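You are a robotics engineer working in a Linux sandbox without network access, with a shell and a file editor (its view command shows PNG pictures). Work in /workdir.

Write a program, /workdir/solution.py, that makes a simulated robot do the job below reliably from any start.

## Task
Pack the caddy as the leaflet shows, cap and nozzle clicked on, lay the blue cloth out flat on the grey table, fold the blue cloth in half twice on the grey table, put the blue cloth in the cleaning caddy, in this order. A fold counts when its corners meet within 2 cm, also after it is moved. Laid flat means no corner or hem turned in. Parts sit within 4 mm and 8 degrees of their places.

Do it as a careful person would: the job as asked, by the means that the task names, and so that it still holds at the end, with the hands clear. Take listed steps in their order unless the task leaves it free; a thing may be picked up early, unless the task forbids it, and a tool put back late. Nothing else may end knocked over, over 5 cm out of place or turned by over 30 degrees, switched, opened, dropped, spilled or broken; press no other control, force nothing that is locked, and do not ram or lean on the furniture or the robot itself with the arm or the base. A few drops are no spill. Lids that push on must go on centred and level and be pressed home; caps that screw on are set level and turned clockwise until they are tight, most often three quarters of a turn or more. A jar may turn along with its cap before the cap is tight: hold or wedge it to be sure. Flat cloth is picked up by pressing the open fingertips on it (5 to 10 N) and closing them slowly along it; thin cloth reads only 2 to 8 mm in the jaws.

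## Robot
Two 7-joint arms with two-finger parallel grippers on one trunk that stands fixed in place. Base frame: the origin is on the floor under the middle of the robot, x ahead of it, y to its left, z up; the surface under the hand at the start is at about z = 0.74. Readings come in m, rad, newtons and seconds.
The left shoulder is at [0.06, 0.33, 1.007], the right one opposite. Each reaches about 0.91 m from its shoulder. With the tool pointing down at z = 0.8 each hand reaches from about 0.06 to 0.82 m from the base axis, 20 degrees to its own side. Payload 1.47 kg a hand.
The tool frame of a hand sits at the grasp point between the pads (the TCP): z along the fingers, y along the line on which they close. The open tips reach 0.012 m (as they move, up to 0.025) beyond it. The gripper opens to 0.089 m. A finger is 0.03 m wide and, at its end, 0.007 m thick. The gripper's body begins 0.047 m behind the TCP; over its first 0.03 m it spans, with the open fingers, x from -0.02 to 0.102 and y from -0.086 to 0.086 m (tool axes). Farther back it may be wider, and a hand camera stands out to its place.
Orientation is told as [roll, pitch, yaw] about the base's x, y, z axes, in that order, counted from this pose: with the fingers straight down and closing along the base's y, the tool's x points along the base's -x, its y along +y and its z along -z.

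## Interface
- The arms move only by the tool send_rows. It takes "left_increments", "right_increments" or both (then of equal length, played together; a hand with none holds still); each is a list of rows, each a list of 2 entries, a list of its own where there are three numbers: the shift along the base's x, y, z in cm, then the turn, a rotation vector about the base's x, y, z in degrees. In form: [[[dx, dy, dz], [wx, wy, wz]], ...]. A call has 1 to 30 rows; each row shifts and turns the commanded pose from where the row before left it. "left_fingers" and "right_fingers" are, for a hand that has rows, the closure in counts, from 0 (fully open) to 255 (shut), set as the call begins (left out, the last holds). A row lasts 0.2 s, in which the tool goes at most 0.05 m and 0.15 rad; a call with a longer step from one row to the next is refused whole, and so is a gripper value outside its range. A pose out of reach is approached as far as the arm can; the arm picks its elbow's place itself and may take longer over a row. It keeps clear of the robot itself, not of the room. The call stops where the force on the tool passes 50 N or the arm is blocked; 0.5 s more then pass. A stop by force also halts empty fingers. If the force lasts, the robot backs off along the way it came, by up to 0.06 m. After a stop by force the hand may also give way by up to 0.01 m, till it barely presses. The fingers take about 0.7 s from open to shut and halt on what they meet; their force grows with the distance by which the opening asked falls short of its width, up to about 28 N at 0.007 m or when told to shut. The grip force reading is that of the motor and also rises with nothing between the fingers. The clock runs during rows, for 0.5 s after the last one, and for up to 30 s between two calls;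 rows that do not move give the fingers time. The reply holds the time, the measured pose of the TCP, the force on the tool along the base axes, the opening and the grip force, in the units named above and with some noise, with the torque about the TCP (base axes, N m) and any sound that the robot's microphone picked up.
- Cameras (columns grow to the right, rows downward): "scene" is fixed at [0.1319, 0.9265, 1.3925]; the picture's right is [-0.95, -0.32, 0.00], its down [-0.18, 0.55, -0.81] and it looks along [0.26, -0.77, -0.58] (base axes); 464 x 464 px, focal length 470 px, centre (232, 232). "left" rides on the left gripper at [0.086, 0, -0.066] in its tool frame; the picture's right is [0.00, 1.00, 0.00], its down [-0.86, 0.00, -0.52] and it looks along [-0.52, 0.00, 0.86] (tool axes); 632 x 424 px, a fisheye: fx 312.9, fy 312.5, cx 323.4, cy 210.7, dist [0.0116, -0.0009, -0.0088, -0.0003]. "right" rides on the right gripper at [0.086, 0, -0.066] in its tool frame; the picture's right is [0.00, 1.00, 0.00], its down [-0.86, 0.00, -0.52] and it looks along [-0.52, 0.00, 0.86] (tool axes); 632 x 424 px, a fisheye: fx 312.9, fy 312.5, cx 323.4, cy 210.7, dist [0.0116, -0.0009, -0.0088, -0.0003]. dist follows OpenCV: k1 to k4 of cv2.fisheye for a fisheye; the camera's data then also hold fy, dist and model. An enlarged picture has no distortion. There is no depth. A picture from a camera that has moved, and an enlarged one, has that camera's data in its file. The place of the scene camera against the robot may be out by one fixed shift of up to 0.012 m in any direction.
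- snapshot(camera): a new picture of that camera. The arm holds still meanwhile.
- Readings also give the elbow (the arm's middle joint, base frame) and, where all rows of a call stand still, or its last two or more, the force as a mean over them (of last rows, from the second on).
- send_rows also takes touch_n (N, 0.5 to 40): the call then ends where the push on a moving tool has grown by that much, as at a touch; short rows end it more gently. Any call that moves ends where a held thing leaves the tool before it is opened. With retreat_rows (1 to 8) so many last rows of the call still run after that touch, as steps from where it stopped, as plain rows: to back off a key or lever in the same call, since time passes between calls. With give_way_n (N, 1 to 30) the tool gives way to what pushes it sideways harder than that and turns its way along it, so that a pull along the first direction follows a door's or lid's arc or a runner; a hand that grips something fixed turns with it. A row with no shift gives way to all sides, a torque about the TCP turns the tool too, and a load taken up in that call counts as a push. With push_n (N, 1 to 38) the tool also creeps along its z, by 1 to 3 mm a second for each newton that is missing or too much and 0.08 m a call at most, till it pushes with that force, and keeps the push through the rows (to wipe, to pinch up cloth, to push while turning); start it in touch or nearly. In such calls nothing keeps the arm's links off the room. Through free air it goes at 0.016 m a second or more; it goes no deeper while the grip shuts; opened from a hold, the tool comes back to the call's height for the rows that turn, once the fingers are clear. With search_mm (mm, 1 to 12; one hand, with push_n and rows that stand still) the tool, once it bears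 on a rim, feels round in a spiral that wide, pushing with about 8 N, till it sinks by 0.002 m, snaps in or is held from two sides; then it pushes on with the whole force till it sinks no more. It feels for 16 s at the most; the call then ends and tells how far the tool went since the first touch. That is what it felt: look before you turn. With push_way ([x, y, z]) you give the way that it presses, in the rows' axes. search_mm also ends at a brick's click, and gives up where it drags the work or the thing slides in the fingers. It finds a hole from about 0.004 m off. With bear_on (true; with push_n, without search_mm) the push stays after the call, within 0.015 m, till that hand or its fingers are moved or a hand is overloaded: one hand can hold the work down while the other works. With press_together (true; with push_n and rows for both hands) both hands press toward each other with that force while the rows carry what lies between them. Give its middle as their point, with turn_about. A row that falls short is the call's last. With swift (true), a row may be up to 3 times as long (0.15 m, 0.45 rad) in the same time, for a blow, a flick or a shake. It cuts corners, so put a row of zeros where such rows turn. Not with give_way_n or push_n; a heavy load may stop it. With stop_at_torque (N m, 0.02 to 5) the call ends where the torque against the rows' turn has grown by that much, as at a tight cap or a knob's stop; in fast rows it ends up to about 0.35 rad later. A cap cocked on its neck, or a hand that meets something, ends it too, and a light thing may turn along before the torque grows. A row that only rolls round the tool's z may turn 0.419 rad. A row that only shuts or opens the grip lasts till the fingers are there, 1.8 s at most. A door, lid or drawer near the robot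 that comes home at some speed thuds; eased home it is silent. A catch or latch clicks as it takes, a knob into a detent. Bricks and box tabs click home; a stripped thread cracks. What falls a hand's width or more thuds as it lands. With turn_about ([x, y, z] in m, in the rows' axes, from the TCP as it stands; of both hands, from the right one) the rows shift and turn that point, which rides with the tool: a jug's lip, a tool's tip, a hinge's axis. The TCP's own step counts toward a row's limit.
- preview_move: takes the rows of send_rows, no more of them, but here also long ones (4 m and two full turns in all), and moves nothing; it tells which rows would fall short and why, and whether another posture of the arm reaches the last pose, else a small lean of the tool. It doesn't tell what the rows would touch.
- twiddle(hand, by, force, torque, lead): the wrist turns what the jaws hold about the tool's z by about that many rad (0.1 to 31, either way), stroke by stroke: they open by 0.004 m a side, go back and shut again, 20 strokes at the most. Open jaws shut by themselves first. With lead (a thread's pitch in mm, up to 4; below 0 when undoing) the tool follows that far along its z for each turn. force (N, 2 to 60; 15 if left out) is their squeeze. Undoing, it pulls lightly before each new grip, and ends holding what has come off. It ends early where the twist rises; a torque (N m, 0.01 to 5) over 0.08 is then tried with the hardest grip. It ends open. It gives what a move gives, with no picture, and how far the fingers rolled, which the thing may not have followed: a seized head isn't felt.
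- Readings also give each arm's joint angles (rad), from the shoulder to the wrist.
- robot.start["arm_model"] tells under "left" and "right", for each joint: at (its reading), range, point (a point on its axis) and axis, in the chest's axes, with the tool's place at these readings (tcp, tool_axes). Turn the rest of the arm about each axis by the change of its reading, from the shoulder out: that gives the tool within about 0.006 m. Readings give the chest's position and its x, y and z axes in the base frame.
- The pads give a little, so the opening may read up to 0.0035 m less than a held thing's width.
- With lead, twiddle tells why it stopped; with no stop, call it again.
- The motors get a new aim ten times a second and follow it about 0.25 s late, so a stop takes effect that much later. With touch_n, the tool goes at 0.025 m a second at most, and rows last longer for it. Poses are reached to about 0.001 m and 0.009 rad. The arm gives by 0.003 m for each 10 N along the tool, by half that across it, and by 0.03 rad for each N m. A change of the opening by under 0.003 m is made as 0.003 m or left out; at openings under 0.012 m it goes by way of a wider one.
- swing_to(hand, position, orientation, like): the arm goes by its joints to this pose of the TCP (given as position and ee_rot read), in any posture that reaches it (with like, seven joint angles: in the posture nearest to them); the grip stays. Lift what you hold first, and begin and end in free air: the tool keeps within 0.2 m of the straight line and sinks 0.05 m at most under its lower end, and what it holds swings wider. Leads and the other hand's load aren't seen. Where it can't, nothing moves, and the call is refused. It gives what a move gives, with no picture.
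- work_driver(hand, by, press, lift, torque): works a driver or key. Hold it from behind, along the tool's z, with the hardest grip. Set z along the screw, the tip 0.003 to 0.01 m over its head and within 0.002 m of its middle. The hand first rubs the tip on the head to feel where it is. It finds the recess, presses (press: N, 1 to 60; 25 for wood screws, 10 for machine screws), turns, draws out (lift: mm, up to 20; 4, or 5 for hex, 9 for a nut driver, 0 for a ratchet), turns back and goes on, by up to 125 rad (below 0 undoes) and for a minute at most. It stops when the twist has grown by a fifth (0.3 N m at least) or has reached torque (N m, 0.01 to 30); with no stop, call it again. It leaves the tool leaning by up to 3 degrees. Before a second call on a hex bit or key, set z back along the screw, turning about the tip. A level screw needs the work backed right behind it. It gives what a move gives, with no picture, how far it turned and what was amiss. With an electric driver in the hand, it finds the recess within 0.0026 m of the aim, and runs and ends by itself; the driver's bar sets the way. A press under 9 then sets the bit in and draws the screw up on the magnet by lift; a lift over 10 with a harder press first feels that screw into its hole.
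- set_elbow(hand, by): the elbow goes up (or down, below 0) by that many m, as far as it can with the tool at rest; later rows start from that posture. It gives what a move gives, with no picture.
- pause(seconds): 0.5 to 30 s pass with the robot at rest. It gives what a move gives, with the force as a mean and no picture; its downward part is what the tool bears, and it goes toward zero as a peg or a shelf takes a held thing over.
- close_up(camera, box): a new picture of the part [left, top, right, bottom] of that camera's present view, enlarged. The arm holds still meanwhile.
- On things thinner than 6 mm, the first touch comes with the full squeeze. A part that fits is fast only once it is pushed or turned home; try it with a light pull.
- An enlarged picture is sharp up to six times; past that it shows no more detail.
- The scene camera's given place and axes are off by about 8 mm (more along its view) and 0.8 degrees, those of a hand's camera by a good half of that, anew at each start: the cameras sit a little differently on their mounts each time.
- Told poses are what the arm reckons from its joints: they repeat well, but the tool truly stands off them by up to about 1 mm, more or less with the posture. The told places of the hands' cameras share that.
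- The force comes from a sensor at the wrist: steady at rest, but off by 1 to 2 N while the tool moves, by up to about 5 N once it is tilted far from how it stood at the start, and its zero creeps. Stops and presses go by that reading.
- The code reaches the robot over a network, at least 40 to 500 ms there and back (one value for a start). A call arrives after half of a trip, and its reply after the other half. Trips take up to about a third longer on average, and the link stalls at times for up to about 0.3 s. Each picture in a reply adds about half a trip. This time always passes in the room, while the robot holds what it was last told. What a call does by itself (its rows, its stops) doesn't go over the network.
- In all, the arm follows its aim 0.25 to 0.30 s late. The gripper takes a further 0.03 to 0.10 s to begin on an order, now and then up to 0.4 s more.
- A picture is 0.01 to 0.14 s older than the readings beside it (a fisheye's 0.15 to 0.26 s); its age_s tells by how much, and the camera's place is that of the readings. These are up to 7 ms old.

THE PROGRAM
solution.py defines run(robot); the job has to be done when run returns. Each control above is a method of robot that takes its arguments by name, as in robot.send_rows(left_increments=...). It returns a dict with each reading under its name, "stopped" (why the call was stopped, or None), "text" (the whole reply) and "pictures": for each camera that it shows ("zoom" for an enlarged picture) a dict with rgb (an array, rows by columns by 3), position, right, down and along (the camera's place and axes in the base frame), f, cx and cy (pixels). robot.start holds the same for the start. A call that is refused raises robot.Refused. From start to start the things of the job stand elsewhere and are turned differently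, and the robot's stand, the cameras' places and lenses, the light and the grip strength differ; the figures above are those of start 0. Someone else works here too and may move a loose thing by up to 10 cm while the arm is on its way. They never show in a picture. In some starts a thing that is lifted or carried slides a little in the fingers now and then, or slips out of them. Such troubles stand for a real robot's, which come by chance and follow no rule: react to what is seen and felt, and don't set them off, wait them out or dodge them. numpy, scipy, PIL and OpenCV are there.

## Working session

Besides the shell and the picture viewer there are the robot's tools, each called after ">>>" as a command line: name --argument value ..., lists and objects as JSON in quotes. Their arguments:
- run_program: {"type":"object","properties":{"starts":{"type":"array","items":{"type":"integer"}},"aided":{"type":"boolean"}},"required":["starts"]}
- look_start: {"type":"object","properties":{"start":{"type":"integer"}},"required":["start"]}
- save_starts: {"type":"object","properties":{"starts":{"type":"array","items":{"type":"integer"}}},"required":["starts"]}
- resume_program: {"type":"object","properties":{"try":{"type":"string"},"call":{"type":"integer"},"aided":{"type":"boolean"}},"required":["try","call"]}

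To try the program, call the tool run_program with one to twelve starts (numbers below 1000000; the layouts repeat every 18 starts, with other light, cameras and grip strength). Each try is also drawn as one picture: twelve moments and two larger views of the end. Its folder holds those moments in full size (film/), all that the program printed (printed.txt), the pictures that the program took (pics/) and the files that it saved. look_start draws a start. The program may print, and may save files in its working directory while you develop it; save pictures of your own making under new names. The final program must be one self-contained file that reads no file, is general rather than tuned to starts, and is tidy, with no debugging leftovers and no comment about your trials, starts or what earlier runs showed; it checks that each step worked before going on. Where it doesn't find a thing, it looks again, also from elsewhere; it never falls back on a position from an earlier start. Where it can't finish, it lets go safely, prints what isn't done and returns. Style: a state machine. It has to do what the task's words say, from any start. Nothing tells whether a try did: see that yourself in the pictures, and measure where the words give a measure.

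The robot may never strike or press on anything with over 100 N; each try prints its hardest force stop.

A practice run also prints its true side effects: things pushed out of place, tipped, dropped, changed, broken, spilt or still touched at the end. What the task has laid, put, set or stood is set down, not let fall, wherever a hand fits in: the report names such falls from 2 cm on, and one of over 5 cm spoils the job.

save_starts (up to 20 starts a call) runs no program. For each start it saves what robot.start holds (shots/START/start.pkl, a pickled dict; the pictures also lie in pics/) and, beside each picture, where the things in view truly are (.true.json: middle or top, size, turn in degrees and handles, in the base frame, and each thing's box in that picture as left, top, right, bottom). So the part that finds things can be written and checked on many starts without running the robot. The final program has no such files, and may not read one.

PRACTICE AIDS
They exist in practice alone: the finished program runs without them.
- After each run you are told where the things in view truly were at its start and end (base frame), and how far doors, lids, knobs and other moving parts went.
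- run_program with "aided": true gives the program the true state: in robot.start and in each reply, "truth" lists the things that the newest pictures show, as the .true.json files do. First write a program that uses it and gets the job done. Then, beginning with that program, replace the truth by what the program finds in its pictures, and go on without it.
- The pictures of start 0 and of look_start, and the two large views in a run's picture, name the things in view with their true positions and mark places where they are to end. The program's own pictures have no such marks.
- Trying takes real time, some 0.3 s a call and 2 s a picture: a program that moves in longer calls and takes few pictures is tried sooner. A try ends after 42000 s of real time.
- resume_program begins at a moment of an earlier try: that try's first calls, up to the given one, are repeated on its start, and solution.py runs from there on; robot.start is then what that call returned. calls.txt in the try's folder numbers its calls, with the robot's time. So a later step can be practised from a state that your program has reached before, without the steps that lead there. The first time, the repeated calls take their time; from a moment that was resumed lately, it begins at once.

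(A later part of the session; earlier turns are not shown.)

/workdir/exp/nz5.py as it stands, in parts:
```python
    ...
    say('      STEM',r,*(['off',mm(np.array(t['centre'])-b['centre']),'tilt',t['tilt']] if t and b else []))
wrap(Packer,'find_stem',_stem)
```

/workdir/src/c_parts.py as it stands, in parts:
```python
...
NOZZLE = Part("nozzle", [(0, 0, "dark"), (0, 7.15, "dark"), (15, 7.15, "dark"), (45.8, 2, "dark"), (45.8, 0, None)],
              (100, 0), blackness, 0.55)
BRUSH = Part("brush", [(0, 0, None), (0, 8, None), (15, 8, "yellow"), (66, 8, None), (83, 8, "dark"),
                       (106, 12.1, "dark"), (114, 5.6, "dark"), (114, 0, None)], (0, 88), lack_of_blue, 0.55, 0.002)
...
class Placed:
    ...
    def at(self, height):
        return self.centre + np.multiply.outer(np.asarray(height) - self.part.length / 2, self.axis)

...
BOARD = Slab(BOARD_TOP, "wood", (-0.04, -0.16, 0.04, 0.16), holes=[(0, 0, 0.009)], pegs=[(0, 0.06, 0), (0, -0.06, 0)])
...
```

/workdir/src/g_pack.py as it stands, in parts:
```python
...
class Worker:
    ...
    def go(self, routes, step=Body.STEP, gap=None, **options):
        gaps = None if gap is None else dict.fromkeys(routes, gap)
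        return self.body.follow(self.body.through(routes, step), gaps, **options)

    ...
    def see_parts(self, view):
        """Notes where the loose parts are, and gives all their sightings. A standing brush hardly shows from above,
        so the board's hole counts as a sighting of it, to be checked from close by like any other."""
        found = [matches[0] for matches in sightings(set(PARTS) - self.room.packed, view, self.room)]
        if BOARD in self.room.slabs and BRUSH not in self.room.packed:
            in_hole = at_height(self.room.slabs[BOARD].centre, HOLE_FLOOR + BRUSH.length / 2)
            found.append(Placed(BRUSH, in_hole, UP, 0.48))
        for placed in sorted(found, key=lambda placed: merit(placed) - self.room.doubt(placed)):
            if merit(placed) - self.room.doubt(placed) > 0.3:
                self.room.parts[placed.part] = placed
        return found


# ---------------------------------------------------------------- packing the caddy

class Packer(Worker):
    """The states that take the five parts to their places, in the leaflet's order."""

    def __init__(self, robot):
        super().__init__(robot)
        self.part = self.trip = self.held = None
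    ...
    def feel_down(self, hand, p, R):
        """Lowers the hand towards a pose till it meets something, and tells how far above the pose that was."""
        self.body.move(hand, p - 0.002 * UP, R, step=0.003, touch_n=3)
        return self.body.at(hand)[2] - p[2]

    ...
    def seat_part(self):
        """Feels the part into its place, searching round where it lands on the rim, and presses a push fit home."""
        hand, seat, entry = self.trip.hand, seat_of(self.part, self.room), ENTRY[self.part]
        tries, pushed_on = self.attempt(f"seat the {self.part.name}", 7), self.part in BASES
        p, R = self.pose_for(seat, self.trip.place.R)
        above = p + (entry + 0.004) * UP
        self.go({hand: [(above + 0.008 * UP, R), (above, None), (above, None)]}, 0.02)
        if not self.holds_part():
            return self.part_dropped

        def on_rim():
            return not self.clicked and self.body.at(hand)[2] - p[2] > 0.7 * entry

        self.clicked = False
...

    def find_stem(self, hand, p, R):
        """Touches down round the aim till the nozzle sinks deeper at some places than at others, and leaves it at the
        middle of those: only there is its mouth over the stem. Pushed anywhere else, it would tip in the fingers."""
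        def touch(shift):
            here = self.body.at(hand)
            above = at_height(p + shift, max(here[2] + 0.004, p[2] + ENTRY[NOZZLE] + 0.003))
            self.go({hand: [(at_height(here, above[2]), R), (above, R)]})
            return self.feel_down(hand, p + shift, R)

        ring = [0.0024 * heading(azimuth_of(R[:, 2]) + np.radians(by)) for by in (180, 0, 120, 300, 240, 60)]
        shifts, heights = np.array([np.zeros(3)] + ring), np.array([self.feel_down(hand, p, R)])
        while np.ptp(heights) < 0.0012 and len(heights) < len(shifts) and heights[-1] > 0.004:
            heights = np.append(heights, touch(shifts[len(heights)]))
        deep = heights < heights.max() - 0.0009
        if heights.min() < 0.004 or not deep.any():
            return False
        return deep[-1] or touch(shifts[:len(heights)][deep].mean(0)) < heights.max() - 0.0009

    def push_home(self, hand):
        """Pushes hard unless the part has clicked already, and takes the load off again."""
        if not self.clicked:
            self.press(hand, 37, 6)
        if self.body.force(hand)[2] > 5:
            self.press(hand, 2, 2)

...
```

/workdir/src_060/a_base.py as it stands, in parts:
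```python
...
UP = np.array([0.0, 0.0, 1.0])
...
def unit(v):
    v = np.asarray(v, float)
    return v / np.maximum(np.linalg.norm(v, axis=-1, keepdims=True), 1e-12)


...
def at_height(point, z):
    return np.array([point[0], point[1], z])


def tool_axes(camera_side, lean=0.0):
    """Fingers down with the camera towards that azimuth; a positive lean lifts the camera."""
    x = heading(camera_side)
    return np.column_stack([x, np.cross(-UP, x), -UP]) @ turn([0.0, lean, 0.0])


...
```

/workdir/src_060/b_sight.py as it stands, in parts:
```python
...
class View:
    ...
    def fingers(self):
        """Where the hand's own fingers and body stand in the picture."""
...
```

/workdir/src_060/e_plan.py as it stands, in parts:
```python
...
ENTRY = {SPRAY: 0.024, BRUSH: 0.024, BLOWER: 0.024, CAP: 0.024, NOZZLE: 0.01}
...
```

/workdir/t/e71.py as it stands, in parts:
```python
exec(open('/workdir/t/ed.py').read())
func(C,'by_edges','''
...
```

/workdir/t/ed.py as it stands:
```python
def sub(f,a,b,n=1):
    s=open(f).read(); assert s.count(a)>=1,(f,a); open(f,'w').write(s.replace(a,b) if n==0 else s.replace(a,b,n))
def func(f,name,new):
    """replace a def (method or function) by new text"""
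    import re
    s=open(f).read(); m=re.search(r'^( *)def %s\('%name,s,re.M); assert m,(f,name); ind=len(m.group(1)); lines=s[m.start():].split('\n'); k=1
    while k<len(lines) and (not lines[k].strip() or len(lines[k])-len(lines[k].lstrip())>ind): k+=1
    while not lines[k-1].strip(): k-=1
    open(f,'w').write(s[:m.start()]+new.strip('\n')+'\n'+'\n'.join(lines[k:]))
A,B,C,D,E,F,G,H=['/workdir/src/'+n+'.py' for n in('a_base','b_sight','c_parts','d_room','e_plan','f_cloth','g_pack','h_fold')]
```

View /workdir/v/a.png

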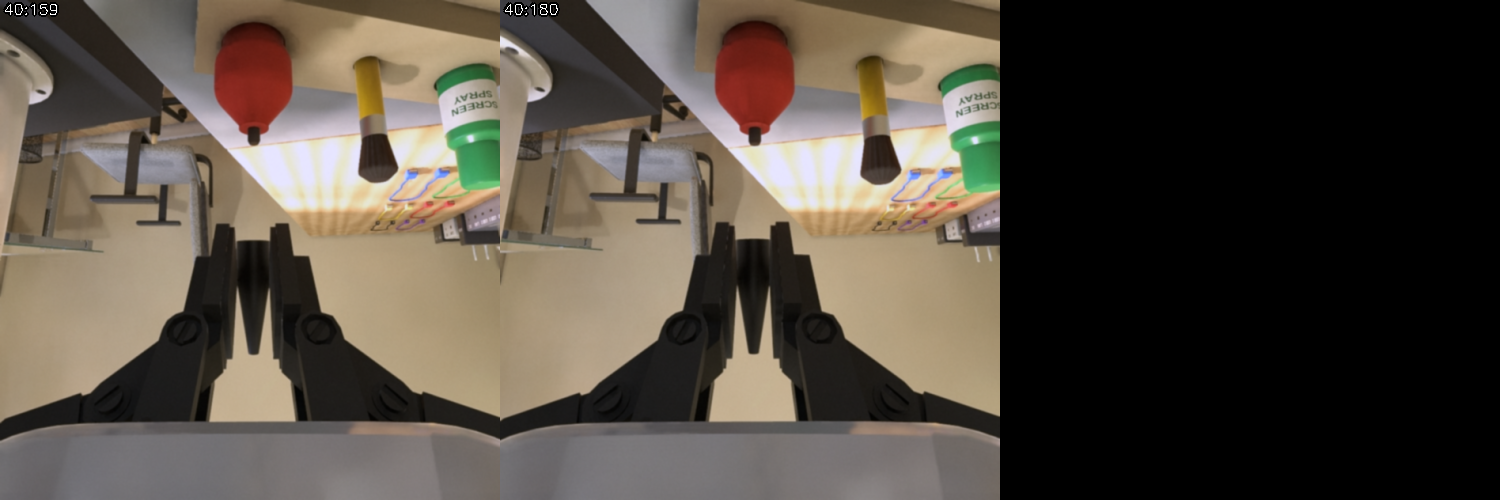

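```bash
cd /workdir && cat > t/e72.py <<'E'
exec(open('/workdir/t/ed.py').read())
func(G,'find_stem','''
    def find_stem(self, hand, p, R):
        """Touches down round the aim till the nozzle sinks deeper at some places than at others, and leaves it at the
        middle of those: only there is its mouth over the stem. Pushed anywhere else, it would tip in the fingers."""
        def touch(place):
            z = p[2] + max(ENTRY[NOZZLE], *heights) + 0.004
            self.go({hand: [(at_height(self.body.at(hand), z), R), (at_height(place, z), R)]})
            return self.feel_down(hand, place, R)

        forward = unit(np.cross(R[:, 1], UP)) * np.copysign(1, R[2, 0])
        todo = list(p + STEM_PROBES @ [forward, np.cross(UP, forward)])
        places, heights = [], []
        while todo and np.ptp(heights or 0) < 0.0012:
            place = todo.pop(0)
            height = touch(place) if heights else self.feel_down(hand, place, R)
            if height > 0.004:
                places, heights = places + [place], heights + [height]
            elif heights:
                todo = [other_place for other_place in todo if np.linalg.norm(other_place - place) > 0.007]
            else:
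                return False
        deep = np.array(places)[np.array(heights) <= max(min(heights), max(heights) - 0.0009)]
        return np.allclose(deep, place) or touch(deep.mean(0)) > 0.004
''')
sub(G,'''# ---------------------------------------------------------------- packing the caddy

''','''# ---------------------------------------------------------------- packing the caddy

STEM_PROBES = 0.0012 * np.array([(0, 0), (-2, 0), (2, 0), (-1, 1.7), (1, -1.7), (-1, -1.7), (1, 1.7), (-4, 0), (4, 0),
                                 (-6, 0), (6, 0), (-3, 1.7), (-3, -1.7), (3, 1.7), (3, -1.7), (-8, 0), (8, 0)])


''')
sub(G,"above = p + (entry + 0.004) * UP","above = p + (entry + 0.008) * UP")
sub(G,"if BOARD in self.room.slabs and BRUSH not in self.room.packed:","if BOARD in self.room.slabs and not self.attempts[\"carry the brush\"]:")
E
python3 t/e72.py && python3 - <<'E'
exec(open('/workdir/t/ld.py').read())
for lean in (-0.8,0.8,1.5):
    R=tool_axes(0.3,lean); print(R[:,2], unit(np.cross(R[:, 1], UP)) * np.copysign(1, R[2, 0]))
E
```

```text
[-0.6853 -0.212  -0.6967] [ 0.9553  0.2955 -0.    ]
[ 0.6853  0.212  -0.6967] [-0.9553 -0.2955  0.    ]
[ 0.9529  0.2948 -0.0707] [-0.9553 -0.2955  0.    ]
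```

```bash
cd /workdir && python3 - <<'E'
exec(open('/workdir/t/ed.py').read())
sub(G,"forward = unit(np.cross(R[:, 1], UP)) * np.copysign(1, R[2, 0])","forward = unit(at_height(R[:, 2] + 0.1 * R[:, 0], 0))")
E
awk '/AFTER_PACKING/{f=1} f' runs/059_start140/log.txt | grep -v "STOP\|TEXT\|slab \|confirm" | cut -c1-190 | head -70
```

```text
#155 t=340 real=495 AFTER_PACKING gaps 88.9 88.9 apart 935 open 0.29 top 63 C [[431, 231, 1], [339, 173, 1], [301, 43, 1], [519, 174, 4]]
#155 t=340 real=495 FIND_CORNERS gaps 88.9 88.9 apart 935 open 0.29 top 63 C [[431, 231, 1], [339, 173, 1], [301, 43, 1], [519, 174, 4]]
      choose take_hem [('l', 'C3[-1  2] s0.58', ''), ('r', 'C2[ 0 -2] s0.67', '')] out 0 [460  90] #160 top 0.65/1 C3 C2; 0.43/1 C3 --; 0.41/1 C3 --;
#160 t=344 real=510 TAKE_HEM gaps 88.9 88.9 apart 299 open 0.29 top 63 C [[431, 231, 1], [339, 173, 1], [301, 43, 1], [519, 174, 4]]
      holds [('l', 88.9, 1.0464)]
      holds [('r', 88.9, 1.047)]
      pinch left C3[-2  0] s0.26 #162
      pinch right C2[ 1 -1] s0.06 #163
      holds [('l', 2.3, 0.7656)]
      holds [('r', 0.0, 0.7659)]
      pinch right C2[1 0] s0.06 #169
      holds [('r', 1.9, 0.7663)]
#172 t=368 real=602 HANG_CLOTH gaps 2.3 1.9 apart 218 open 0.30 top 56 C [[432, 232, 1], [339, 175, 1], [322, 28, 14], [522, 162, 1]]
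#174 t=375 real=653 DRAW_OUT gaps 2.3 1.9 apart 328 open 0.07 top 368 C [[238, 303, 37], [201, -39, 16], [226, -81, 367], [237, 261, 345]]
#176 t=381 real=685 CHECK_FLAT gaps 50.2 50.9 apart 324 open 0.98 top 8 C [[290, 296, 1], [274, -56, 1], [623, -86, 6], [642, 261, 1]]
      quad len [350 350 345 350] dents [6 3 2 2] tips [8 3 5 6] ['C3[-3  5]', 'C0[-1 -3]', 'C1[-1  0]', 'C2[-6  3]'] #179
#179 t=384 real=690 FIRST_FOLD gaps 88.9 88.9 apart 401 open 0.98 top 8 C [[290, 296, 1], [274, -56, 1], [623, -86, 6], [642, 261, 1]]
      strip [0.4399 0.0745 0.74  ] turn 78
      holds [('l', 88.9, 1.1379)]
      holds [('r', 88.9, 1.0596)]
      pinch left C0[1 1] s0.34 #181
      pinch right C1[1 0] s0.42 #182
      holds [('l', 2.7, 0.7657)]
      holds [('r', 2.3, 0.7661)]
#186 t=405 real=774 LAY_HALF gaps 2.7 2.3 apart 316 open 0.11 top 373 C [[235, -37, 358], [579, -113, 356], [583, -79, 36], [240, -66, 38]]
      holds [('l', 2.7, 0.8445), ('r', 2.3, 0.8463)]
      square C3[-5 -4] s-0.47 blunt 2 96 C [[277, 142, 82], [619, 69, 81], [610, -39, 1], [272, 33, 16]] #189
      square C2[ 0 -1] s-0.32 blunt 3 96 C [[277, 142, 82], [619, 69, 81], [610, -39, 1], [272, 33, 16]] #190
#190 t=411 real=815 CLOSE_FIRST_FOLD gaps 2.7 2.3 apart 312 open 0.52 top 96 C [[277, 142, 82], [619, 69, 81], [610, -39, 1], [272, 33, 16]]
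#192 t=415 real=836 CHECK_FIRST_FOLD gaps 49.8 50.2 apart 315 open 0.51 top 9 MISS 8 4 [ 6 -2 -6] [ 2 -2 -3]
      quad len [177 351 175 359] dents [1 1 0 2] tips [4 4 2 4] ['--', 'C0[3 0]', 'C1[0 2]', '--'] #195
#195 t=421 real=844 SECOND_FOLD gaps 88.9 88.9 apart 389 open 0.51 top 9 MISS 8 4 [ 6 -2 -6] [ 2 -2 -3]
      holds [('l', 4.9, 0.7651), ('r', 4.2, 0.767)]
#202 t=436 real=906 CLOSE_SECOND_FOLD gaps 4.9 4.2 apart 123 open 0.46 top 22 MISS 9 6 [ 6 -3 -6] [ 1  3 -6]
      square C3[-1  2] s-0.81 blunt 1 91 MISS 9 6 [ 6 -3 -6] [ 1  3 -6] #204
#207 t=444 real=975 CHECK_SECOND_FOLD gaps 29.6 29.6 apart 248 open 0.26 top 22 SPREAD xy 28 3d 28 [[-5, 4, 1], [-12, -2, 13], [16, -3, 18], [1, 1, 0]] at [255  35 741]
      quad len [179 181 180 179] dents [ 0 15  1  1] tips [ 3 16  3  2] ['--', '--', 'C1[-4  1]', '--'] #210
#210 t=450 real=983 FIND_CORNERS gaps 88.9 88.9 apart 413 open 0.26 top 22 SPREAD xy 28 3d 28 [[-5, 4, 1], [-12, -2, 13], [16, -3, 18], [1, 1, 0]] at [255  35 741]
      choose take_hem [('l', '-- s0.66', ''), ('r', 'C1[-3  2] s0.72', '')] out 0 [460  95] #215 top 0.63/1 -- C1; 0.51/1 -- C1; 0.51/1 -- C1;
#215 t=454 real=1004 TAKE_HEM gaps 88.9 88.9 apart 299 open 0.26 top 22 SPREAD xy 28 3d 28 [[-5, 4, 1], [-12, -2, 13], [16, -3, 18], [1, 1, 0]] at [255  35 741]
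      holds [('r', 88.9, 1.0466)]
      pinch right C1[-6  1] s0.27 #217
      holds [('r', 1.5, 0.769)]
      holds [('l', 88.9, 1.0467)]
      holds [('r', 1.5, 0.7936)]
      square None  46 SPREAD xy 22 3d 50 [[-5, -8, 5], [-7, 11, 45], [11, 8, 34], [1, -10, 0]] at [234  44 741] #223
      pinch left None #223
#225 t=479 real=1097 FIND_CORNERS gaps 39.9 50.5 apart 276 open 0.29 top 23 SPREAD xy 35 3d 38 [[7, 6, 0], [-22, 0, 15], [2, -8, 12], [13, 3, 0]] at [222  30 741]
      choose take_hem [('l', '-- s0.16', ''), ('r', '-- s0.57', 'P')] out 0 [460  95] #230 top 0.43/1 -- --; 0.43/1 -- --; 0.43/1 -- --;
#230 t=484 real=1123 TAKE_HEM gaps 88.5 88.9 apart 300 open 0.29 top 23 SPREAD xy 35 3d 38 [[7, 6, 0], [-22, 0, 15], [2, -8, 12], [13, 3, 0]] at [222  30 741]
      holds [('l', 88.5, 1.0468)]
      pinch left -- s-0.34 #232
      holds [('l', 6.1, 0.7704)]
      holds [('l', 1.9, 0.7934)]
      holds [('r', 88.9, 1.0463)]
      pinch right None #238
#240 t=512 real=1199 FIND_CORNERS gaps 50.2 40.3 apart 215 open 0.29 top 20 SPREAD xy 38 3d 40 [[11, 5, 0], [-20, -7, 12], [-7, -1, 12], [17, 3, 0]] at [205  55 741]
      choose take_hem [('r', 'C1[-6  2] s0.42', ''), ('l', '-- s0.88', 'P')] out 0 [460  95] #245 top 0.50/1 -- --; 0.49/1 -- --; 0.48/1 -- --;
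#245 t=518 real=1221 TAKE_HEM gaps 88.9 88.9 apart 300 open 0.29 top 20 SPREAD xy 38 3d 40 [[11, 5, 0], [-20, -7, 12], [-7, -1, 12], [17, 3, 0]] at [205  55 741]
      holds [('r', 88.9, 1.0459)]
      pinch right C1[-7  0] s-0.16 #247
      holds [('r', 4.9, 0.7671)]
      holds [('r', 4.6, 0.7924)]
      holds [('l', 88.9, 1.0463)]
      pinch left None #253
#255 t=543 real=1287 FIND_CORNERS gaps 39.5 50.5 apart 244 open 0.28 top 22 SPREAD xy 42 3d 47 [[10, 10, 10], [-21, -6, 23], [-7, -11, 18], [19, 7, 0]] at [158  43 733]
      choose take_hem [('r', 'C1[-9  1] s0.36', ''), ('l', '-- s0.70', 'P')] out 0 [460  95] #260 top 0.44/1 -- --; 0.44/1 -- --; 0.44/1 -- --;
#260 t=547 real=1346 TAKE_HEM gaps 88.9 88.5 apart 300 open 0.28 top 22 SPREAD xy 42 3d 47 [[10, 10, 10], [-21, -6, 23], [-7, -11, 18], [19, 7, 0]] at [158  43 733]
      holds [('r', 88.5, 1.0462)]
      pinch right C1[-8  0] s-0.07 #262
```

```bash
cd /workdir && sed -n 243,252p src/h_fold.py; cat t/sf.py; python3 t/sf.py 2>/dev/null | tail -75 | cut -c1-170
```

```text
        """Lifts the cloth by a hem, and turns it so that the hands can later take an end of the strip side by side."""
        self.attempt("fold the cloth", 5)
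        planner = self.planner()
        self.hem = planner.strip_place()
        out = planner.side_to_lift(self.quad, self.hem)
        self.skew = self.quad.skew(out)
        if not self.pinch_hem(self.quad.pinches(out)):
            return self.check_flat
        self.hem.half = np.linalg.norm(self.body.at("left") - self.body.at("right")) / 2
        self.go(peeling({hand: self.body.pose(hand) for hand in HANDS}, self.quad.centre, self.hem), 0.035)
import re,glob,sys
for f in sorted(glob.glob('runs/04[5-9]*/log.txt')+glob.glob('runs/05*/log.txt')+glob.glob('runs/06*/log.txt')):
    if len(sys.argv)>1 and not re.search(sys.argv[1],f): continue
    s=open(f).read()
    a=re.findall(r'CHECK_FIRST_FOLD.*MISS \d+ \d+ (.*)',s); b=re.findall(r'CLOSE_SECOND_FOLD gaps ([\d.]+ [\d.]+).*?top (\d+) (?:MISS \d+ \d+ )?(.*)',s); c=re.findall(r'CHECK_SECOND_FOLD.*SPREAD (xy \d+ 3d \d+ \[\[.*\]\])',s); d=re.findall(r'FINISH.*SPREAD (xy \d+ 3d \d+)',s)
    n=len(re.findall(r' HANG_CLOTH',s))
    if a and b: print(f[5:-8].replace('_start','_').ljust(7),n,re.sub(r'\s+',' ',a[-1]).ljust(24),'|',b[-1][0],b[-1][1],re.sub(r'\s+',' ',b[-1][2].split('] [')[-1])[:14].ljust(14),'|',(c[0].replace(', ',' ') if c else '').ljust(62),d[-1] if d else '')
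045_36  1 [7 4 0] [ 8 -8 -2]       | 8.1 6.0 23  3 4 -4]       | xy 12 3d 13 [[-7 -5 1] [2 4 6] [4 2 7] [2 0 0]]                xy 16 3d 19
045_38  1 [8 4 0] [ 5 -5 -2]       | 7.6 6.5 20 -1 -6 -5]      | xy 10 3d 15 [[-6 -5 2] [-1 5 13] [3 1 14] [4 -1 0]]            xy 10 3d 16
045_39  1 [4 2 0] [ 1 -6 -2]       | 7.6 7.1 21 -1 -6 -5]      | xy 7 3d 13 [[-4 -2 3] [0 3 13] [3 -3 13] [1 1 0]]              xy 9 3d 17
045_40  2 [5 9 2] [-10 -14 0]      | 7.1 4.8 34  -4 -13 33]    | xy 23 3d 31 [[-5 -6 0] [0 3 2] [-7 -6 5] [13 8 23]]            xy 16 3d 20
045_42  1 [6 3 0] [ 6 -7 -2]       | 7.7 7.7 19 -1 -6 -3]      | xy 8 3d 14 [[-3 -3 1] [-2 4 13] [0 0 13] [4 1 0]]              xy 3 3d 11
045_47  1 [9 3 0] [ 9 -3 -2]       | 8.6 2.0 19  3 -4 -16]     | xy 14 3d 14 [[-5 -8 1] [1 6 3] [0 5 5] [4 -2 0]]               xy 16 3d 19
045_48  2 [ 5 -4 0] [ 3 -5 -2]     | 7.2 6.5 22 -2 -3 -5]      | xy 10 3d 16 [[0 -3 2] [-3 3 9] [-3 3 12] [6 -3 0]]             xy 8 3d 19
045_50  1 [ 4 -3 -9] [ 6 -3 -2]    | 8.0 4.8 35  -3 -6 -33]    | xy 14 3d 22 [[-4 -4 2] [1 7 10] [3 4 20] [1 -7 0]]             xy 14 3d 20
045_51  1 [6 4 0] [ 0 -3 -2]       | 8.4 7.2 22 -2 -5 -5]      | xy 13 3d 18 [[-2 -7 1] [-2 6 9] [-1 6 14] [4 -3 0]]            xy 14 3d 17
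045_52  1 [ 2 1 -1] [ 4 -7 -2]     | 6.4 6.0 21 -1 -4 -5]      | xy 7 3d 15 [[-3 -3 3] [1 4 13] [4 0 15] [-2 -2 0]]             xy 7 3d 14
045_53  1 [ 4 2 -3] [ 5 -8 -2]     | 7.1 6.4 21 -2 -8 -6]      | xy 10 3d 16 [[-1 -4 1] [-1 6 13] [0 0 13] [3 -3 0]]            xy 12 3d 16
047_54  1 [9 3 0] [ 9 -5 -2]       | 7.2 6.8 31  -2 -6 -30]    | xy 13 3d 19 [[-1 -3 1] [-5 4 5] [-3 -3 16] [8 2 0]]            
047_55  1 [ 7 0 -1] [ 3 -4 -2]     | 7.6 6.5 21 -2 -6 -7]      | xy 12 3d 15 [[-5 5 2] [0 -2 9] [2 -6 11] [3 4 0]]              xy 17 3d 19
047_58  1 [ 8 1 -1] [ 4 -4 -2]     | 7.6 8.4 21  -2 -2 -14]    | xy 16 3d 22 [[-6 5 2] [-3 -3 7] [6 -6 18] [3 6 0]]             xy 14 3d 20
047_59  1 [ 7 2 -1] [ 2 -4 -2]     | 7.6 7.6 20  0 -3 -6]      | xy 13 3d 17 [[-3 4 1] [-3 -4 12] [2 -7 11] [4 6 0]]            xy 13 3d 14
047_61  1 [ 4 1 -1] [ 3 -7 -2]     | 7.2 8.7 21  -3 -5 -13]    | xy 11 3d 15 [[-4 3 2] [-1 0 10] [4 -6 12] [1 4 0]]             xy 13 3d 14
047_63  1 [ 3 1 -1] [ 5 -5 -2]     | 7.0 5.2 32  -2 -8 -30]    | xy 8 3d 16 [[0 -3 2] [-1 5 6] [-1 1 15] [3 -3 0]]              xy 8 3d 17
047_64  1 [6 0 0] [ 3 -4 -2]       | 7.0 9.6 22  -3 -6 -16]    | xy 12 3d 14 [[-3 4 2] [-3 -3 6] [2 -7 8] [4 5 0]]              xy 10 3d 16
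047_67  1 [ 0 1 -2] [ 3 -4 -2]     | 6.5 7.7 21 -1 -3 -6]      | xy 14 3d 19 [[-4 3 3] [2 -2 14] [5 -6 13] [-4 5 0]]            xy 15 3d 15
047_68  1 [ 3 -1 -1] [ 7 -2 -2]    | 8.1 13.3 23  -2 -1 -22]    | xy 26 3d 31 [[-8 1 2] [-5 -1 6] [18 -1 20] [-4 0 0]]           xy 19 3d 21
047_69  1 [5 5 0] [ 1 -2 -2]       | 8.0 6.7 22  0 -1 -6]      | xy 10 3d 18 [[-5 1 1] [-1 -3 10] [5 -3 15] [0 6 0]]            xy 16 3d 18
048_72  1 [7 3 0] [ 8 -17 -3]      | 7.0 1.5 21  3 -7 -17]     | xy 14 3d 14 [[-4 -7 2] [1 5 4] [2 6 5] [2 -3 0]]               xy 14 3d 15
048_73  1 [6 2 0] [ 3 -4 -2]       | 6.7 6.7 20 -1 -4 -5]      | xy 7 3d 13 [[-3 -1 2] [-2 2 12] [1 -1 11] [4 1 0]]             xy 7 3d 11
048_74  1 [3 7 0] [ 2 -7 -2]       | 9.7 5.9 22 -1 -7 -5]      | xy 10 3d 18 [[-4 -4 1] [-2 4 16] [6 -4 16] [-1 3 0]]           xy 10 3d 17
048_75  4 [0 7 1] [ -8 -14 0]      | 12.2 10.9 20  -4 -17 -1]    |                                                                
048_77  1 [10 1 -1] [ 4 -6 -2]     | 7.6 8.0 20  -2 -4 -15]    | xy 10 3d 14 [[-4 1 1] [-2 0 8] [1 -4 12] [6 2 0]]              xy 13 3d 14
048_78  2 [5 2 2] [-18 -23 0]      | 5.2 10.7 23 -10 -25 3]     | xy 42 3d 46 [[-6 1 0] [-3 4 2] [-4 -22 3] [12 18 23]]          
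048_80  1 [ 5 1 -1] [ 5 0 -2]      | 7.9 6.3 21  0 -2 -5]      | xy 6 3d 13 [[-3 0 1] [-1 0 12] [2 -1 13] [3 2 0]]              xy 13 3d 15
048_82  1 [ 5 1 -3] [ 4 -5 -2]     | 6.9 7.6 21 -1 -4 -5]      | xy 7 3d 11 [[-2 2 3] [-3 1 9] [1 -5 10] [3 2 0]]               xy 9 3d 14
048_84  1 [ 6 -1 -1] [ 3 -6 -2]    | 7.0 7.4 21 -1 -5 -5]      | xy 6 3d 12 [[-3 1 2] [-2 2 11] [2 -3 12] [3 1 0]]              xy 8 3d 15
048_86  1 [ 7 -3 -5] [ 7 -1 -1]    | 7.0 4.5 33  -1 -4 -32]    | xy 8 3d 17 [[-6 1 2] [3 1 11] [1 0 17] [3 -2 0]]               xy 11 3d 17
048_88  1 [ 3 1 -1] [ 3 -4 -2]     | 9.6 7.8 22 -1 -4 -6]      | xy 7 3d 14 [[-3 1 2] [-1 1 11] [3 -3 13] [0 2 0]]              xy 9 3d 14
048_89  1 [-1 17 3] [ 7 -3 -2]     | 7.3 8.3 21  -2 -5 -17]    | xy 21 3d 22 [[2 -5 0] [-2 -4 3] [1 -6 9] [-1 15 0]]            xy 13 3d 19
049_21  2 [ 4 2 -1] [ 1 -1 -2]     | 7.3 7.3 20 -1 -2 -5]      | xy 8 3d 13 [[-2 1 1] [-3 -1 12] [2 -4 11] [3 4 0]]             xy 11 3d 15
049_22  2 [ 2 2 -1] [3 1 0]        | 7.5 11.7 21 -1 0 -2]       | xy 7 3d 12 [[-2 1 2] [-4 0 11] [4 -2 11] [2 2 0]]              xy 8 3d 13
049_25  2 [ 6 0 -1] [ 7 -4 -2]     | 7.7 12.7 20  -2 -3 -18]    | xy 9 3d 13 [[-4 1 2] [-3 1 5] [5 -3 11] [2 2 0]]               xy 4 3d 13
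049_29  2 [2 2 1] [-7 5 0]         | 12.9 5.3 31 -7 5 0]        | xy 24 3d 28 [[2 1 25] [0 -1 0] [-10 -9 1] [7 8 17]]            xy 18 3d 26
049_31  2 [12 2 -8] [ 5 0 -1]      | 8.0 7.2 20  0 1 -4]       | xy 13 3d 19 [[1 0 3] [-6 0 14] [-3 1 15] [7 -2 0]]             xy 9 3d 15
049_33  2 [ 4 -3 -1] [-1 -8 -2]    | 8.0 6.7 21  0 -1 -5]      | xy 7 3d 15 [[-1 0 1] [-3 2 14] [1 0 14] [4 -1 0]]              xy 5 3d 15
049_39  2 [13 -2 -1] [ 1 -5 -2]    | 6.9 7.1 21 -1 -5 -6]      | xy 13 3d 22 [[-4 2 8] [-4 1 18] [0 -4 19] [9 0 0]]             xy 13 3d 16
049_43  2 [2 7 1] [ 0 -9 -2]       | 6.5 8.4 25  -2 -4 -15]    | xy 8 3d 13 [[0 -4 0] [-2 1 7] [3 0 12] [0 4 0]]                xy 5 3d 11
049_49  2 [ 2 2 -1] [11 0 -1]      | 7.3 7.3 22  0 3 -1]       | xy 7 3d 18 [[-2 -3 3] [0 -1 18] [3 2 17] [0 0 0]]              xy 8 3d 16
049_56  2 [ 3 -2 -1] [ 0 -10 -3]   | 7.6 6.1 21 -1 -4 -6]      | xy 6 3d 15 [[1 -2 1] [-2 1 11] [-2 1 14] [4 -1 0]]             xy 13 3d 16
049_65  2 [ 4 2 -1] [ 5 -6 -2]     | 7.0 11.8 21  -3 -4 -14]    | xy 8 3d 15 [[-4 -1 2] [-1 2 6] [4 -2 15] [0 1 0]]              xy 8 3d 16
055_101 1 [ 8 3 -1] [ 6 -4 -2]     | 8.5 7.9 22  -2 -3 -14]    | xy 11 3d 20 [[-4 3 1] [-4 -2 10] [3 -5 17] [5 6 0]]            xy 20 3d 23
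055_112 2 [-12 2 0] [-7 4 1]       | 8.1 5.6 33 -7 3 1]        | xy 13 3d 20 [[5 -5 15] [2 1 0] [-5 4 0] [-1 2 12]]             xy 10 3d 12
055_113 1 [11 -1 -1] [ 5 -3 -2]    | 8.0 8.4 21 -1 -4 -5]      | xy 10 3d 14 [[-4 1 1] [-4 1 10] [0 -3 11] [7 1 0]]             xy 12 3d 14
055_114 1 [6 3 0] [ 7 -6 -2]       | 7.7 13.6 21  -3 -5 -17]    | xy 8 3d 14 [[-3 -4 1] [-2 2 6] [0 3 13] [4 -1 0]]              xy 9 3d 18
055_115 1 [ 7 2 -3] [ 2 -3 -2]     | 7.6 8.0 21 -1 -1 -5]      | xy 7 3d 13 [[-4 1 2] [-2 0 12] [2 -3 11] [3 3 0]]              xy 14 3d 17
055_116 2 [ 4 0 -1] [-1 -1 -1]     | 7.9 6.4 21 -1 -1 -4]      | xy 5 3d 11 [[-1 2 2] [-1 -2 9] [0 -3 10] [3 2 0]]              xy 15 3d 19
055_117 1 [ 3 0 -2] [ 6 -6 -2]     | 7.2 10.3 22  -3 -6 -15]    | xy 7 3d 13 [[1 -2 2] [-1 2 5] [-3 2 11] [3 -3 0]]              xy 5 3d 14
055_118 2 [ 5 -2 -1] [ 6 -4 -2]    | 7.7 13.2 23  -3 -2 -19]    | xy 16 3d 20 [[-1 -5 1] [-8 5 4] [3 4 19] [6 -4 0]]             xy 17 3d 18
055_119 1 [8 3 0] [ 9 -5 -2]       | 7.1 6.0 35  -2 -9 -33]    | xy 13 3d 18 [[-2 0 1] [-6 4 5] [0 -6 14] [7 3 0]]              xy 4 3d 6
055_120 2 [ 3 -3 -1] [ 3 -3 -2]    | 8.6 8.2 21  0 -1 -6]      | xy 14 3d 17 [[2 -4 2] [-3 2 7] [-5 6 10] [6 -4 0]]             xy 9 3d 16
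055_121 1 [-5 12 -1] [ 6 -3 -2]    | 6.6 7.4 22  0 -4 -5]      | xy 12 3d 17 [[-1 -2 1] [0 -1 10] [3 -5 12] [-3 6 0]]           xy 10 3d 14
055_122 5 [0 1 2] [1 0 2]          | 6.1 3.8 35  1 -1 33]      | xy 28 3d 29 [[-4 -4 0] [-5 -2 1] [-9 7 7] [18 -2 15]]          
059_123 2 [ 3 -1 -1] [ 2 -2 -2]    | 7.5 6.1 21  0 1 -5]       | xy 6 3d 16 [[0 -1 2] [-3 -1 12] [0 1 16] [3 2 0]]              xy 9 3d 13
059_131 1 [-1 15 3] [ 3 -6 -2]     | 8.1 7.5 21  0 -5 -5]      | xy 19 3d 21 [[-2 -1 0] [1 -5 9] [3 -6 9] [-1 13 0]]            xy 14 3d 17
059_135 1 [ 5 -2 -1] [ 8 -6 -2]    | 8.4 6.8 32  -1 -7 -30]    | xy 14 3d 21 [[1 -3 1] [-4 5 7] [-2 3 18] [7 -4 0]]             xy 10 3d 14
059_137 1 [8 5 0] [ 6 -4 -2]       | 7.7 13.3 23  -3 -5 -19]    | xy 10 3d 14 [[-4 -2 1] [-4 0 4] [3 -3 13] [5 4 0]]             xy 10 3d 17
059_138 3 [ 5 0 -1] [ 1 -2 -2]     | 5.8 7.2 22  1 5 -5]       | xy 24 3d 25 [[2 -6 2] [1 -3 6] [-7 15 7] [6 -6 0]]             
059_140 2 [ 6 -2 -6] [ 2 -2 -3]    | 4.9 4.2 22  1 3 -6]       | xy 28 3d 28 [[-5 4 1] [-12 -2 13] [16 -3 18] [1 1 0]]          
059_142 1 [ 2 1 -1] [ 4 -7 -2]     | 9.1 6.5 22 -2 -7 -6]      | xy 5 3d 14 [[-1 -2 2] [-1 4 10] [0 0 14] [1 -1 0]]             xy 4 3d 13
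059_143 1 [ 5 1 -1] [ 1 -7 -2]     | 6.7 8.5 22 -1 -8 -6]      | xy 8 3d 14 [[-2 1 2] [-3 3 13] [2 -4 12] [3 1 0]]              xy 7 3d 12
059_144 1 [8 3 0] [10 -7 -2]       | 7.3 3.9 32  -2 -8 -30]    | xy 12 3d 19 [[-1 -6 1] [-1 4 5] [-5 3 15] [7 -2 0]]            xy 10 3d 18
```

```bash
cd /workdir && ls && wc -l src/*.py && cat mkf.sh mkp.sh && ls runs | tail -5
```

```text
__pycache__
exp
lc.sh
lg.sh
mk.sh
mkf.sh
mkp.sh
mkx.sh
mont.py
pics
runs
s2.sh
s3.sh
shots
solution.py
src
src_045
src_047
src_048
src_049
src_051
src_052
src_056
src_060
src_0800
src_1130
src_1600
start0
summ.sh
t
tab.py
v
   279 src/a_base.py
   255 src/b_sight.py
   450 src/c_parts.py
    14 src/camx.py
   141 src/d_room.py
    40 src/dev.py
    51 src/dev2.py
   183 src/e_plan.py
   430 src/f_cloth.py
   588 src/g_pack.py
   488 src/h_fold.py
    11 src/i_run.py
    57 src/xlib.py
  2987 total
#!/bin/bash
cd /workdir; cat src/a_base.py src/b_sight.py src/c_parts.py src/d_room.py src/e_plan.py src/f_cloth.py src/g_pack.py src/h_fold.py src/i_run.py > solution.py; python3 -m py_compile solution.py
#!/bin/bash
cd /workdir; cat src/a_base.py src/b_*.py src/c_parts.py src/d_room.py src/e_*.py src/f_*.py src/g_*.py src/h_*.py src/i_run.py src/dev.py src/dev2.py "$@" 2>/dev/null > solution.py; python3 -m py_compile solution.py
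061_start139
061_start141
061_start40
061_start51
061_start69
```

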